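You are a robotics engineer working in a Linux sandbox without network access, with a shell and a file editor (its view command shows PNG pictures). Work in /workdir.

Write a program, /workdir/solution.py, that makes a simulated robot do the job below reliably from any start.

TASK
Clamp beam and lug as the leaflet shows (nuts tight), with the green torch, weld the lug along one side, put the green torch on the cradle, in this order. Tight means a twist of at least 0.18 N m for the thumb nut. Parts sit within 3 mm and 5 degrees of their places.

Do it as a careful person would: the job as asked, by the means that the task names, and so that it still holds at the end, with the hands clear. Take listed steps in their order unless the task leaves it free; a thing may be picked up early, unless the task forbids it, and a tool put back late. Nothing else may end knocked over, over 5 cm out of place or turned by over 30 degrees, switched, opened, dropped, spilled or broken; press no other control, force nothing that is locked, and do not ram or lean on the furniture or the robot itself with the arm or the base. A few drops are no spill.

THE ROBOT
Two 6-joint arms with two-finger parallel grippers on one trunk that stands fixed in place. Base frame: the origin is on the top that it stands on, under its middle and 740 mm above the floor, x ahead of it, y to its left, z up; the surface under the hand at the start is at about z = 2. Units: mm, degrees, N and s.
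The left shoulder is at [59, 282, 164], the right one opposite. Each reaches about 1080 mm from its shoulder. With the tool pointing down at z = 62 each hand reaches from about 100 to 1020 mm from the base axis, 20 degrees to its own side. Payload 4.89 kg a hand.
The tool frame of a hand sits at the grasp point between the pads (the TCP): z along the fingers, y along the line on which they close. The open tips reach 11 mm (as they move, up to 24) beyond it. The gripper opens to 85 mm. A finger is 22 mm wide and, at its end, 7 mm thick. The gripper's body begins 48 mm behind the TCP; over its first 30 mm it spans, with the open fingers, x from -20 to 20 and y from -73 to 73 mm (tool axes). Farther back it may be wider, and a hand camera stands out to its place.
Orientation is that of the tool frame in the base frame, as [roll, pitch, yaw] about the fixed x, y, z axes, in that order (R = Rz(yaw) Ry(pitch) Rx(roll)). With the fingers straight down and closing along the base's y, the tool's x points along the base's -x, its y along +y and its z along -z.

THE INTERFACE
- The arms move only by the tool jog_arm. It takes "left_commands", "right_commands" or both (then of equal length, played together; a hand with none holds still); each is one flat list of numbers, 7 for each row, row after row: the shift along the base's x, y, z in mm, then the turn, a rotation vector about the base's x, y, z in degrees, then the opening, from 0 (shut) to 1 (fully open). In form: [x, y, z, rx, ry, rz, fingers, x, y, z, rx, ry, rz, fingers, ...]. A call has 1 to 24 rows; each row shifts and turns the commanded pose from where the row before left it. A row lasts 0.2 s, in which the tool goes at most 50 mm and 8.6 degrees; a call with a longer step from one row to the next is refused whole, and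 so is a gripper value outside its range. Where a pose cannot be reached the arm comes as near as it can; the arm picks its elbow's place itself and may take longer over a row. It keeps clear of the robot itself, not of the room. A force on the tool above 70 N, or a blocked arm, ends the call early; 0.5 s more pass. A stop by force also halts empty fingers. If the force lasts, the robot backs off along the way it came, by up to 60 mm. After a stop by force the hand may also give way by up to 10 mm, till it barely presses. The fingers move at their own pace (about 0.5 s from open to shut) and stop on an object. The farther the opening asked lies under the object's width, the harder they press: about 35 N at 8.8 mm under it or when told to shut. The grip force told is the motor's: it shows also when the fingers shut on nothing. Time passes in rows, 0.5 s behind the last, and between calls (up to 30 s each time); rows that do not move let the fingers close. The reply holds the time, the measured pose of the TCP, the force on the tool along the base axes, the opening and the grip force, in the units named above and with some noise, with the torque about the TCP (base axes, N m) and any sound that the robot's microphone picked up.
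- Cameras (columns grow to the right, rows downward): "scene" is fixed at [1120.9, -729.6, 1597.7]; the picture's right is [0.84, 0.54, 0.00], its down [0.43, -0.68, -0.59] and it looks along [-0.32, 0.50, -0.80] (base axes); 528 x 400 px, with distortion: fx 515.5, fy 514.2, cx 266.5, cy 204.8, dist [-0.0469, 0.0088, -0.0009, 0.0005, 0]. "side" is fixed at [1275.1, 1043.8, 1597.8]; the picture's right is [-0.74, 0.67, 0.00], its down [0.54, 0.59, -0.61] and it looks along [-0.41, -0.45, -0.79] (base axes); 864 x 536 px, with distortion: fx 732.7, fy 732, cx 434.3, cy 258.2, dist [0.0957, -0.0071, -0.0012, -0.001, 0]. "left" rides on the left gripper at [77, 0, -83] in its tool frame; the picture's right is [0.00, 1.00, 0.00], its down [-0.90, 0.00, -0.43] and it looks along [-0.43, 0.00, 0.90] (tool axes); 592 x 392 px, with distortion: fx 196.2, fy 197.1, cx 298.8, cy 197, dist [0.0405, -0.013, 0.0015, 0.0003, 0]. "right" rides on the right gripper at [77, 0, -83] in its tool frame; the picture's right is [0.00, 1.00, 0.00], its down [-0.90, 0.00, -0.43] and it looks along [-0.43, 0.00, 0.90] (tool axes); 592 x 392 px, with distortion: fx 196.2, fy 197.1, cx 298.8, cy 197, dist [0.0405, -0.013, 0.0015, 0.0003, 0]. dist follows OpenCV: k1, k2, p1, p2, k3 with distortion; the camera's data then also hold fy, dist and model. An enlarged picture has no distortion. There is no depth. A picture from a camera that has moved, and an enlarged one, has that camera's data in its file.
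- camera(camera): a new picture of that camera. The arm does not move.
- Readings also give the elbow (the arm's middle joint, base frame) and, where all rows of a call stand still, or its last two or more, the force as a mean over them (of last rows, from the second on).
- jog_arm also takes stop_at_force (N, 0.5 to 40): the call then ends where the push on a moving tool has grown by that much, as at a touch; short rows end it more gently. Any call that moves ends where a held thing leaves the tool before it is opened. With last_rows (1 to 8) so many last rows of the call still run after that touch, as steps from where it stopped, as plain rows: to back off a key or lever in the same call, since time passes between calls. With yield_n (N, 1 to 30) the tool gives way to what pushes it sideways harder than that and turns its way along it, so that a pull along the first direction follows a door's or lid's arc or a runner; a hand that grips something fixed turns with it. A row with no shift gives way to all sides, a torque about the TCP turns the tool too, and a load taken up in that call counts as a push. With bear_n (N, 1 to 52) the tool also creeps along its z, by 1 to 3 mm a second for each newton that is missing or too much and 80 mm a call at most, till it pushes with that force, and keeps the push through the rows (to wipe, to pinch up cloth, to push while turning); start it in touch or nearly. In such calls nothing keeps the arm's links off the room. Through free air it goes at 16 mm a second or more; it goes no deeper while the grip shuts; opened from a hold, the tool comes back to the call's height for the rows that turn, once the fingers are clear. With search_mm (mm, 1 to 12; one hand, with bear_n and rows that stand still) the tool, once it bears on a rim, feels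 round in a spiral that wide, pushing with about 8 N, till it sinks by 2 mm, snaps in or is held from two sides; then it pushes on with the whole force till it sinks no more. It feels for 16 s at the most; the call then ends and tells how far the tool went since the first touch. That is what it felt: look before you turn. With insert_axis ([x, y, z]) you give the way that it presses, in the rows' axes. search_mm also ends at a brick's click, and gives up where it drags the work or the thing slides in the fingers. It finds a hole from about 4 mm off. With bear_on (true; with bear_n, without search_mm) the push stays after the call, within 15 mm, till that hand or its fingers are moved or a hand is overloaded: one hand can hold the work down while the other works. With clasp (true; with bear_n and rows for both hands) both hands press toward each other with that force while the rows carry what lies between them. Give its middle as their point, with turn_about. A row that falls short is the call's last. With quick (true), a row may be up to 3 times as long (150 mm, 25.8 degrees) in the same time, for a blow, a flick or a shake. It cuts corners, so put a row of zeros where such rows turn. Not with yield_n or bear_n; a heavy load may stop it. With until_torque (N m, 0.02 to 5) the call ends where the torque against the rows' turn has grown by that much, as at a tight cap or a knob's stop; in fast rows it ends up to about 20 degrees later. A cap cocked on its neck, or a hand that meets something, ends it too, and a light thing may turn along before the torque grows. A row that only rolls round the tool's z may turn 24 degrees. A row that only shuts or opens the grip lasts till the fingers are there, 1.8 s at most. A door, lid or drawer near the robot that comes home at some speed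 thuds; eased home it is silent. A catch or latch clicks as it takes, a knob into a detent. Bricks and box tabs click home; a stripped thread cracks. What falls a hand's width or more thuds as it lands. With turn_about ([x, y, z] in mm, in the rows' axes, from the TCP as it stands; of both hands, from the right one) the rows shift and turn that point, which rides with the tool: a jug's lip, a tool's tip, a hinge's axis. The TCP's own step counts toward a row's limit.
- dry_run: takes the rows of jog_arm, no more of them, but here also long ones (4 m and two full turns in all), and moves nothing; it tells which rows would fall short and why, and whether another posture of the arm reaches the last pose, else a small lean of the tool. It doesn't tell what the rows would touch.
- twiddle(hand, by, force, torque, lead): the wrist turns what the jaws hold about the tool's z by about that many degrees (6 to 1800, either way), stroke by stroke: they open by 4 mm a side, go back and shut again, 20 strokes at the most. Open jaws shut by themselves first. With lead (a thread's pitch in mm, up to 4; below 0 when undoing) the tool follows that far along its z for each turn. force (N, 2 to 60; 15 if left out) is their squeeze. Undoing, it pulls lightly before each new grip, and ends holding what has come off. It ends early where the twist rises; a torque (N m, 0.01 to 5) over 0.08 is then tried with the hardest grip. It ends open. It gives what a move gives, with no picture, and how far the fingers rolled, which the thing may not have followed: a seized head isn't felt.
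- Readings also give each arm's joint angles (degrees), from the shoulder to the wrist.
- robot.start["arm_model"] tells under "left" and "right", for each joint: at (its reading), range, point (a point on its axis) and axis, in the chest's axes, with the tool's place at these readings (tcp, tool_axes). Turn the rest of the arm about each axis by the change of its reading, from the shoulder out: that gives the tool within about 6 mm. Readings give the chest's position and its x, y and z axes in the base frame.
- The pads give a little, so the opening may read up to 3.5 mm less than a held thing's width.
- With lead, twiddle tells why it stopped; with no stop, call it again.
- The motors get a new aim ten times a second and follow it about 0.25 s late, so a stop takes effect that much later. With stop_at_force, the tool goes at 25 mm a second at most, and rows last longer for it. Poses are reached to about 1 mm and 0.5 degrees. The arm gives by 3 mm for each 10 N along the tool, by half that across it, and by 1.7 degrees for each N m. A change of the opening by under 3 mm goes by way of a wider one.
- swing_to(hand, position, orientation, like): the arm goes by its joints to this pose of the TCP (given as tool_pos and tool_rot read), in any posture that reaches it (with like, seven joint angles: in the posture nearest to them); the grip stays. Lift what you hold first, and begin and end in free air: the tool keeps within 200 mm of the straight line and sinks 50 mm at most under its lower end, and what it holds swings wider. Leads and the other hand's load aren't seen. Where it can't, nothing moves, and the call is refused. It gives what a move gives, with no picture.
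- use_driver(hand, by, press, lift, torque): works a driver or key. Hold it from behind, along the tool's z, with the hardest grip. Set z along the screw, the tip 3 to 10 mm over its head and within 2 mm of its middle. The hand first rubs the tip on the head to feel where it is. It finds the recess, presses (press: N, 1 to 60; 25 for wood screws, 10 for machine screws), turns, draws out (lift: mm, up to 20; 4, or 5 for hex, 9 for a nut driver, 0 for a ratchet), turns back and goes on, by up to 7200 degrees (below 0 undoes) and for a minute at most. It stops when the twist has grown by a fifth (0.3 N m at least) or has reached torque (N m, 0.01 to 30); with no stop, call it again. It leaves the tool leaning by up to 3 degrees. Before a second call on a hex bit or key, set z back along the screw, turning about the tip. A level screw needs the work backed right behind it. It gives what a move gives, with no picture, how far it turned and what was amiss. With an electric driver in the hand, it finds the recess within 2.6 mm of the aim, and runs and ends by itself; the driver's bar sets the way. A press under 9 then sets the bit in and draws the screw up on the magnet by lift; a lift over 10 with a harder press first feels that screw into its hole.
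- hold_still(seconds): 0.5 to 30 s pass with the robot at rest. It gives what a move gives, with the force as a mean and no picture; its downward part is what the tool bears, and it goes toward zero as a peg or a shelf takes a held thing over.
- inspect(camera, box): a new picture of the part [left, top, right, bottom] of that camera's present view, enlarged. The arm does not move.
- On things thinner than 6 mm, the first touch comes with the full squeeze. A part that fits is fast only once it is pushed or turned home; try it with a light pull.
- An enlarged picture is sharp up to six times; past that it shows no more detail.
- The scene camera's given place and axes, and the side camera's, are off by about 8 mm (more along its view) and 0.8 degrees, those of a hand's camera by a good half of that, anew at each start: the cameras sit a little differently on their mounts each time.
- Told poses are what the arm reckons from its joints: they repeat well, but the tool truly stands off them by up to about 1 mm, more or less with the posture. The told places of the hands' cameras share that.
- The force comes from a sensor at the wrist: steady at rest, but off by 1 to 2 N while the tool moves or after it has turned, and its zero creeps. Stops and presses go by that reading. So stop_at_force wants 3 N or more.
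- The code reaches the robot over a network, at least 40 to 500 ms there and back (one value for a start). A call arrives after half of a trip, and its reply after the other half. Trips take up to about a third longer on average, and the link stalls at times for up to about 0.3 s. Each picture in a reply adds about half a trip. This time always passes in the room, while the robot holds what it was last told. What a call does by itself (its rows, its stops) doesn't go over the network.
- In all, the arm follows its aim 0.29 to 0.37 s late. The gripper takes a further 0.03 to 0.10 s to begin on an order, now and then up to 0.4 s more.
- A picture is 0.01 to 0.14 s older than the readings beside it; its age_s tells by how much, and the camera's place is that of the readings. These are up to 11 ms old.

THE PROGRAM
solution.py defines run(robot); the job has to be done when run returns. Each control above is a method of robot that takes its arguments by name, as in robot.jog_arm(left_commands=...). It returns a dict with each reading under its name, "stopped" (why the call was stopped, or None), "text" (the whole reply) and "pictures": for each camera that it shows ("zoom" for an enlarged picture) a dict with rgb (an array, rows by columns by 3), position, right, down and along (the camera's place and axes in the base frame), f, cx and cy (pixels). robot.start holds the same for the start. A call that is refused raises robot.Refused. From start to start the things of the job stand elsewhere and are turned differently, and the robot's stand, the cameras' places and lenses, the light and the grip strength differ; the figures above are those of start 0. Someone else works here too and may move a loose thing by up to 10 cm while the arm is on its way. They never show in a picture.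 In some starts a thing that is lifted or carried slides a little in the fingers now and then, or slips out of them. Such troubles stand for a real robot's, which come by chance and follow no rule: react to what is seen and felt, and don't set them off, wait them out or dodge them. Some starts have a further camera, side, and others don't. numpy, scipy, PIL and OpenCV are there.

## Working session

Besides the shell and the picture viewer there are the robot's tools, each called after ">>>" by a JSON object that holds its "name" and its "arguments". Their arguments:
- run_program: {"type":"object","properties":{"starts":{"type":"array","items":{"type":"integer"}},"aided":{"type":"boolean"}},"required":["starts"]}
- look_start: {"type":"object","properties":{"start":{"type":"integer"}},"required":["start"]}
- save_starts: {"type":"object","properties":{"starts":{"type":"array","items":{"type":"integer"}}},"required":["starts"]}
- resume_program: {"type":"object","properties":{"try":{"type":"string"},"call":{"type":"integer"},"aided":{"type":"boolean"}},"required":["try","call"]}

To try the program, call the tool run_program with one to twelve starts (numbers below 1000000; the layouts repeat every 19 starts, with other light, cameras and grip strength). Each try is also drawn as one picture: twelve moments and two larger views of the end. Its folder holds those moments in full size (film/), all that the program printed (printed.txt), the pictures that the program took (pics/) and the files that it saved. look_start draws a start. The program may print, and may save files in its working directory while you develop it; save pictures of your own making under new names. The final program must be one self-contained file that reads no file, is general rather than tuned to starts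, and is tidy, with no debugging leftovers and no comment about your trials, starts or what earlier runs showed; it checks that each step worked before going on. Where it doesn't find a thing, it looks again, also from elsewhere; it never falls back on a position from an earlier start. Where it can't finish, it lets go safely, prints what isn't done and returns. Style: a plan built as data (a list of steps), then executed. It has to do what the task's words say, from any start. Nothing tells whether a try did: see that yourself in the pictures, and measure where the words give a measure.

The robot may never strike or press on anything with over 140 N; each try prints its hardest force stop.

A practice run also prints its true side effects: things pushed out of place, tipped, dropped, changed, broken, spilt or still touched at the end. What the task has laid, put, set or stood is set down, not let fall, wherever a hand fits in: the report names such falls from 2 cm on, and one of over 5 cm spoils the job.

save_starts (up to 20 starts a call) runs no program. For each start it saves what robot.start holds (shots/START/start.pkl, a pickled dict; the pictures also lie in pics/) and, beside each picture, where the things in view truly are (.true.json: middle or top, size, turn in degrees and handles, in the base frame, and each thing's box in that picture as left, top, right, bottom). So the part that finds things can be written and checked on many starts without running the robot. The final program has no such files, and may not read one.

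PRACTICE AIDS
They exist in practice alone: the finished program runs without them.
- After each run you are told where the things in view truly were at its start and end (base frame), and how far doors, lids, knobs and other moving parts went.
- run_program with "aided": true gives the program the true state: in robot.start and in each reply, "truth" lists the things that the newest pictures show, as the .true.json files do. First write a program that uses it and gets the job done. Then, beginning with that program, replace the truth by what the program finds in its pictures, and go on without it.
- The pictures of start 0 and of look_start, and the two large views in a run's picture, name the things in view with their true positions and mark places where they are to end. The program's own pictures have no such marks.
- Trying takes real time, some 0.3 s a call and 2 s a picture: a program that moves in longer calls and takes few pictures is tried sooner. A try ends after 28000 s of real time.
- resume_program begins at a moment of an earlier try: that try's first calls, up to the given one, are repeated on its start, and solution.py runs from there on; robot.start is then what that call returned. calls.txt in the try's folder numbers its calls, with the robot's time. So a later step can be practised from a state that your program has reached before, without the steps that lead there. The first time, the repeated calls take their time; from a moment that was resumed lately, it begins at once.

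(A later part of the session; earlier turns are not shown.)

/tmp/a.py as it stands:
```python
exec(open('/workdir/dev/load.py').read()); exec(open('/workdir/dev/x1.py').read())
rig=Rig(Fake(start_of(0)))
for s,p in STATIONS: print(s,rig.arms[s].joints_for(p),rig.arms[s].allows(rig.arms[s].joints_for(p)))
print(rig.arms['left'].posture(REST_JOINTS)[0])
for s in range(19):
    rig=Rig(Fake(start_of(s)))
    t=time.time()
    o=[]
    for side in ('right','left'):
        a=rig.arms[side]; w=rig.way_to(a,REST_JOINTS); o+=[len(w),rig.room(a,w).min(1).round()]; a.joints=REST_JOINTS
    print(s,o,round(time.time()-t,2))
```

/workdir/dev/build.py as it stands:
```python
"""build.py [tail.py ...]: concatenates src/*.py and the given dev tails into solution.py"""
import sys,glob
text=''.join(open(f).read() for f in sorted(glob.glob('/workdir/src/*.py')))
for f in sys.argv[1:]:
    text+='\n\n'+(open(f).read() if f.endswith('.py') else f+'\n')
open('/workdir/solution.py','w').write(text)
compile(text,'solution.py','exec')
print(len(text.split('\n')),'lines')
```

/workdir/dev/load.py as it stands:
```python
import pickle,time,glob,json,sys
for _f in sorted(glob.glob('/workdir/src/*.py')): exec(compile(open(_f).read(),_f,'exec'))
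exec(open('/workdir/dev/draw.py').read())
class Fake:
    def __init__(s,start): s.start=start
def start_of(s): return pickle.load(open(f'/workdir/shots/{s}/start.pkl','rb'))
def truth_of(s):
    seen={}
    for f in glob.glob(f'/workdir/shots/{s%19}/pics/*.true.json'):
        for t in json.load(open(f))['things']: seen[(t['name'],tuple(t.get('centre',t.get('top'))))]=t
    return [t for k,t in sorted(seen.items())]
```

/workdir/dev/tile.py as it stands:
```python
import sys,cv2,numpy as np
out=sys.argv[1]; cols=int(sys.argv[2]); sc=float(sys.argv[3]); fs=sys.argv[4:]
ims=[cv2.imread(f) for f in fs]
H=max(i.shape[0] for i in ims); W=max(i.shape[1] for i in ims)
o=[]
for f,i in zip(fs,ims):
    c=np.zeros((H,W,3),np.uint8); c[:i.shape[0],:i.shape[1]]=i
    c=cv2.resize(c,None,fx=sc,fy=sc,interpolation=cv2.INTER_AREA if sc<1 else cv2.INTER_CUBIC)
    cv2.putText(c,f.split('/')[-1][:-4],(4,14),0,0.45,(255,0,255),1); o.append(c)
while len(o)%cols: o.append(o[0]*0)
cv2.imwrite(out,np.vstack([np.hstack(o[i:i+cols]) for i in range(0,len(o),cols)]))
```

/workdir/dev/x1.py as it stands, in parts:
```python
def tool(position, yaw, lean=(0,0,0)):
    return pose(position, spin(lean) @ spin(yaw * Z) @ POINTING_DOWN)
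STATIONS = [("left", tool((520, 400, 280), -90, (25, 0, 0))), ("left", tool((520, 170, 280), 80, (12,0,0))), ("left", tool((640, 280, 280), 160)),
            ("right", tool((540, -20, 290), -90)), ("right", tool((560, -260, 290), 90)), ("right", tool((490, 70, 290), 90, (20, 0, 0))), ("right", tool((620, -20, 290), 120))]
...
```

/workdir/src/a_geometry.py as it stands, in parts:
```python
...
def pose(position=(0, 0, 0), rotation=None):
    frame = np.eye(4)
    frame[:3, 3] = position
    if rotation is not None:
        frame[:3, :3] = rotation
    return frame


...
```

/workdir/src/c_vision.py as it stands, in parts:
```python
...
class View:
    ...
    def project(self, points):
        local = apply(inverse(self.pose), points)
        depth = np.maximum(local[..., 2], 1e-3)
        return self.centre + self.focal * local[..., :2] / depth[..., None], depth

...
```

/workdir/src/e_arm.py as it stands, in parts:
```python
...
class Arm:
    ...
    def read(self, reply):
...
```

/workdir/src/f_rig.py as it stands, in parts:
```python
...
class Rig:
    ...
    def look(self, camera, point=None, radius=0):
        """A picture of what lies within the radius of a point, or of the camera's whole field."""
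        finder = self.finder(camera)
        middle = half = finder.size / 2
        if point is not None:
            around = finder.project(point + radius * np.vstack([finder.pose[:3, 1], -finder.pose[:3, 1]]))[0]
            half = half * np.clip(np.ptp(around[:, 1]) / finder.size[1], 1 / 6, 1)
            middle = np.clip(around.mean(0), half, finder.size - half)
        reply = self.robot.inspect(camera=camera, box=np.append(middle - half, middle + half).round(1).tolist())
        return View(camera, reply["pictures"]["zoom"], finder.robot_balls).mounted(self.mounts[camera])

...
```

>>> {"name": "run_program", "arguments": {"starts": [0,1]}}

```text
start 0: the program ran to its end; ended at 71 s after 33 calls; force stops 0; side effects: none; picture: runs/006_start0/film.png
truly, at the start (base frame, mm): beam shoe middle [377.0, 31.0, 30.0], turned -69.0 degrees; forked strap middle [589.0, -181.0, 30.0], turned 104.0 degrees; beam shoe middle [649.0, 154.0, 30.0], turned -83.0 degrees; forked strap middle [667.0, -41.0, 30.0], turned 172.0 degrees; narrow beam middle [673.0, 254.0, 40.0], turned 107.0 degrees; lifting lug middle [390.0, 510.0, 49.0], turned 90.0 degrees; thumb nut middle [655.0, 498.0, 9.0], turned -53.0 degrees; thumb nut middle [572.0, 469.0, 9.0], turned 76.0 degrees; green torch middle [553.0, 582.0, 63.0], turned 115.0 degrees; cradle top [553.0, 582.0, 69.0], turned 115.0 degrees; leaflet middle [214.0, -113.0, 133.0], turned 87.0 degrees; green torch trigger middle [551.0, 602.0, 85.0], slid to -0.0 (shut 0.0, open 5.0)
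truly, at the end (base frame, mm): beam shoe middle [377.0, 31.0, 30.0], turned -69.0 degrees; forked strap middle [589.0, -181.0, 30.0], turned 104.0 degrees; beam shoe middle [649.0, 154.0, 30.0], turned -83.0 degrees; forked strap middle [667.0, -41.0, 30.0], turned 172.0 degrees; narrow beam middle [673.0, 254.0, 40.0], turned 107.0 degrees; lifting lug middle [390.0, 510.0, 49.0], turned 90.0 degrees; thumb nut middle [655.0, 498.0, 9.0], turned -53.0 degrees; thumb nut middle [572.0, 469.0, 9.0], turned 76.0 degrees; green torch middle [553.0, 582.0, 63.0], turned 115.0 degrees; cradle top [553.0, 582.0, 69.0], turned 115.0 degrees; leaflet middle [214.0, -113.0, 133.0], turned 87.0 degrees; weld card middle [191.0, 330.0, 84.0], turned 90.0 degrees
truly, parts that move: green torch trigger slides from 0 (shut) to 5 (open) mm: -0 at the start, -0 to -0 on the way, -0 at the end
left [0.73 0.32] [0.22 0.11] [-0.2 -0.6 -0.2]
left [0.33 0.2 ] [0.14 0.1 ] [0.2 0.4 0.1]
left [0.47 0.36] [0.1 0. ] [ 0.2  0.3 -0.2]
right [0.37 0.22] [0.42 0.17] [ 0.1 -0.5 -0.2]
right [0.95 0.36] [0.22 0.  ] [0.3 0.1 0.8]
right [0.72 0.41] [0.24 0.1 ] [-0.5 -0.2 -0.3]
right [0.33 0.3 ] [0.1 0.1] [ 0.3 -0.1  0. ]

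start 1: the program ran to its end; ended at 57 s after 33 calls; force stops 0; side effects: none; picture: runs/006_start1/film.png
truly, at the start (base frame, mm): beam shoe middle [596.0, -191.0, 59.0], turned 103.0 degrees; forked strap middle [474.0, -102.0, 47.0], turned -83.0 degrees; beam shoe middle [675.0, -179.0, 54.0], turned -176.0 degrees; forked strap middle [376.0, 45.0, 24.0], turned -29.0 degrees; narrow beam middle [644.0, 142.0, 40.0], turned 108.0 degrees; lifting lug middle [390.0, 510.0, 49.0], turned 90.0 degrees; thumb nut middle [683.0, 303.0, 9.0], turned -129.0 degrees; thumb nut middle [707.0, 404.0, 9.0], turned 6.0 degrees; green torch middle [553.0, 582.0, 63.0], turned 115.0 degrees; cradle top [553.0, 582.0, 69.0], turned 115.0 degrees; leaflet middle [173.0, -66.0, 133.0], turned 85.0 degrees; green torch trigger middle [551.0, 602.0, 85.0], slid to -0.0 (shut 0.0, open 5.0)
truly, at the end (base frame, mm): beam shoe middle [596.0, -191.0, 59.0], turned 103.0 degrees; forked strap middle [474.0, -102.0, 47.0], turned -83.0 degrees; beam shoe middle [675.0, -179.0, 54.0], turned -176.0 degrees; forked strap middle [376.0, 45.0, 24.0], turned -29.0 degrees; narrow beam middle [644.0, 142.0, 40.0], turned 108.0 degrees; lifting lug middle [390.0, 510.0, 49.0], turned 90.0 degrees; thumb nut middle [683.0, 303.0, 9.0], turned -129.0 degrees; thumb nut middle [707.0, 404.0, 9.0], turned 6.0 degrees; green torch middle [553.0, 582.0, 63.0], turned 115.0 degrees; cradle top [553.0, 582.0, 69.0], turned 115.0 degrees; weld card middle [191.0, 330.0, 84.0], turned 90.0 degrees; leaflet middle [180.0, -69.0, 133.0], turned 87.0 degrees
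truly, parts that move: green torch trigger slides from 0 (shut) to 5 (open) mm: -0 at the start, -0 to -0 on the way, -0 at the end
left [0.58 0.4 ] [0.14 0.14] [0.  0.4 0.4]
left [0.87 0.19] [0.1  0.14] [-0.4 -0.5 -0.5]
left [0.32 0.24] [0.22 0.  ] [-0.2  0.3  0.2]
right [0.76 0.2 ] [0.45 0.14] [ 0.  -0.1  0.9]
right [0.98 0.2 ] [0.2  0.14] [ 0.  -0.7 -0.4]
right [0.91 0.32] [1.19 0.15] [0.4 0.1 0.2]
right [0.99 0.25] [0.35 0.1 ] [-0.9 -0.2 -0.5]
```

```bash
cd /workdir && python dev/tile.py dev/t.png 4 0.8 runs/006_start1/pics/*zoom.png
```

```text
(no output)
```

View /workdir/dev/t.png

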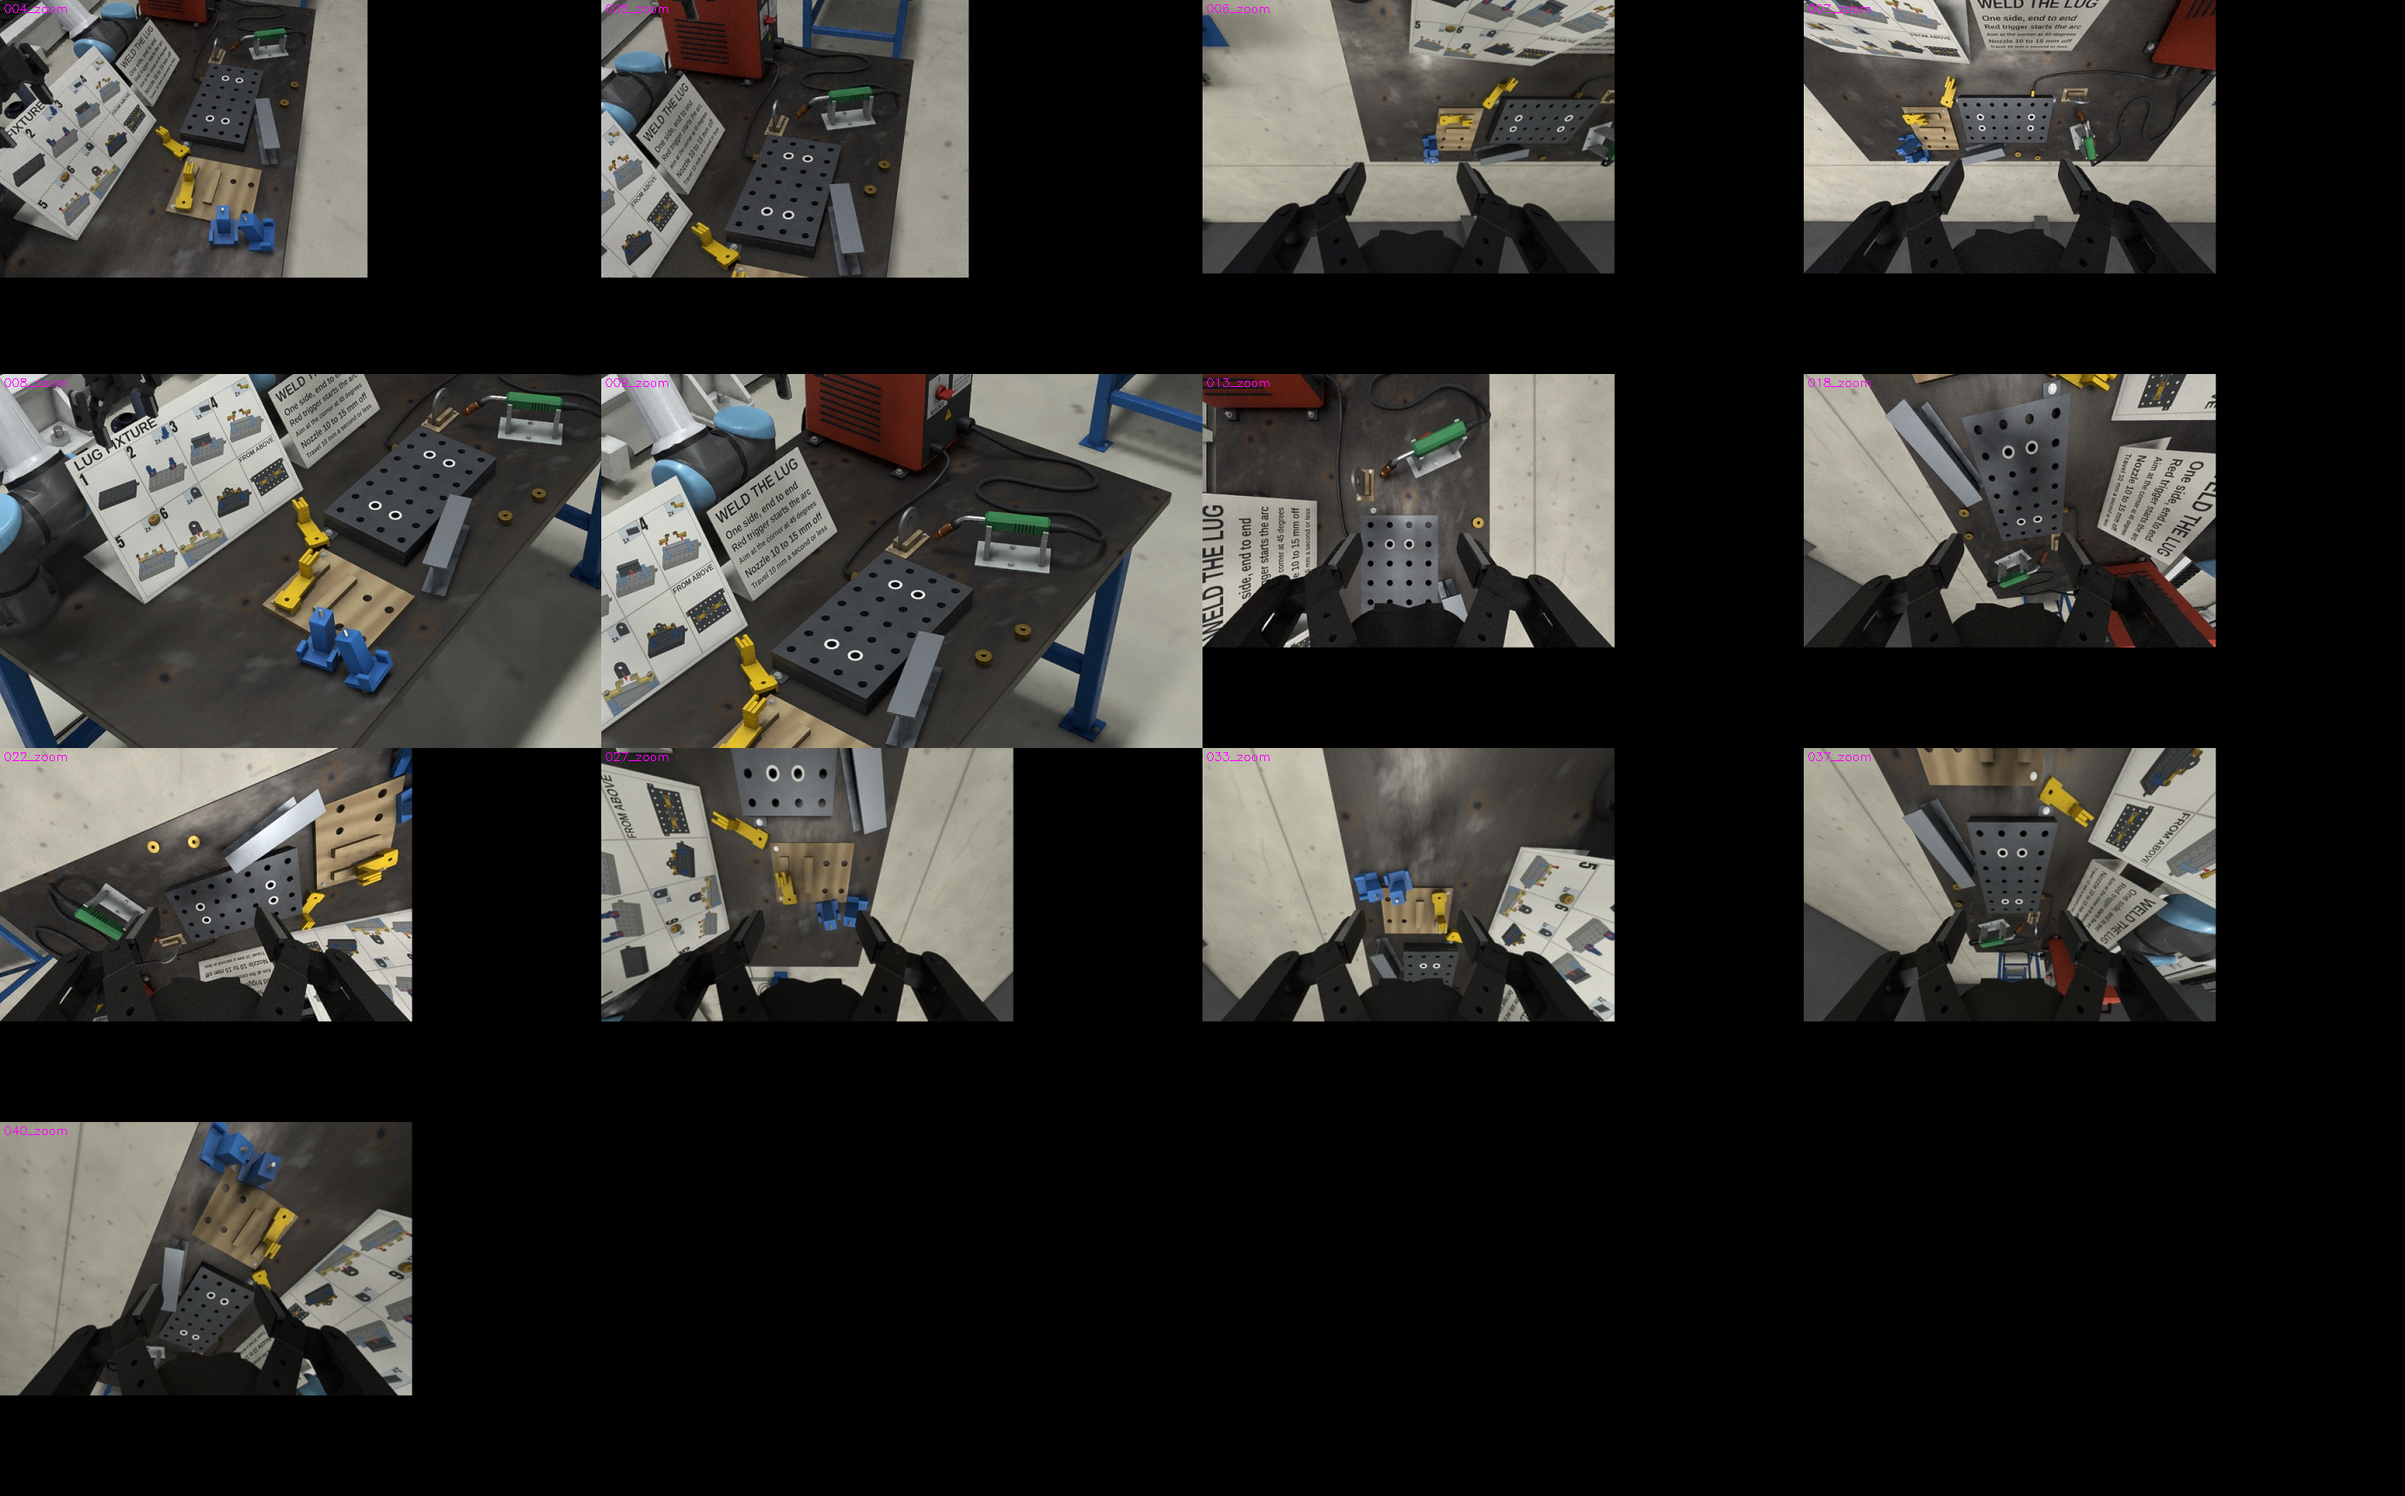

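```bash
cd /workdir && python - <<'E'
s=open('src/f_rig.py').read()
s=s.replace('''        """A picture of what lies within the radius of a point, or of the camera's whole field."""
        finder = self.finder(camera)
        middle = half = finder.size / 2
        if point is not None:
            around = finder.project(point + radius * np.vstack([finder.pose[:3, 1], -finder.pose[:3, 1]]))[0]
            half = half * np.clip(np.ptp(around[:, 1]) / finder.size[1], 1 / 6, 1)
''','''        """A picture of what lies within the radius of a point, or else of the field beside the fingers."""
        finder = self.finder(camera)
        middle, half = finder.size * [0.5, 0.34], finder.size * 0.34
        if point is not None:
            around = finder.project(point + radius * np.vstack([finder.pose[:3, 1], -finder.pose[:3, 1]]))[0]
            half = finder.size / 2 * np.clip(np.ptp(around[:, 1]) / finder.size[1], 1 / 6, 1)
''')
open('src/f_rig.py','w').write(s)
s=open('dev/x1.py').read()
a=s.index('STATIONS'); b=s.index('def run')
s=s[:a]+'''STATIONS = [("left", tool((540, 380, 290), -90, (18, 0, 0))), ("left", tool((530, 320, 290), 80, (18,0,0))), ("left", tool((590, 270, 290), 160, (0,8,0))),
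            ("right", tool((540, -150, 300), -90)), ("right", tool((550, -130, 300), 90, (-5,0,0))), ("right", tool((500, 130, 290), 90, (20, 0, 0))), ("right", tool((590, 70, 290), 150, (12,8,0)))]
'''+s[b:]
open('dev/x1.py','w').write(s)
E
python /tmp/a.py | head -7; python dev/build.py dev/x1.py
```

```text
left [[ -2.31  -1.46 101.73 101.02 107.98 -92.42]] [ True]
left [[  4.9   -0.44 100.13  98.1  107.93  85.15]] [ True]
left [[  1.62  10.63  84.94  87.57  89.77 161.6 ]] [ True]
right [[ 15.28   6.03  90.5   96.53  90.   105.28]] [ True]
right [[ 19.07  10.11  85.51  93.98  94.73 -70.87]] [ True]
right [[ 34.67  19.72  80.1  111.52  73.66 -53.64]] [ True]
right [[  27.18   29.63   61.25   89.21   75.67 -123.03]] [ True]
886 lines
```

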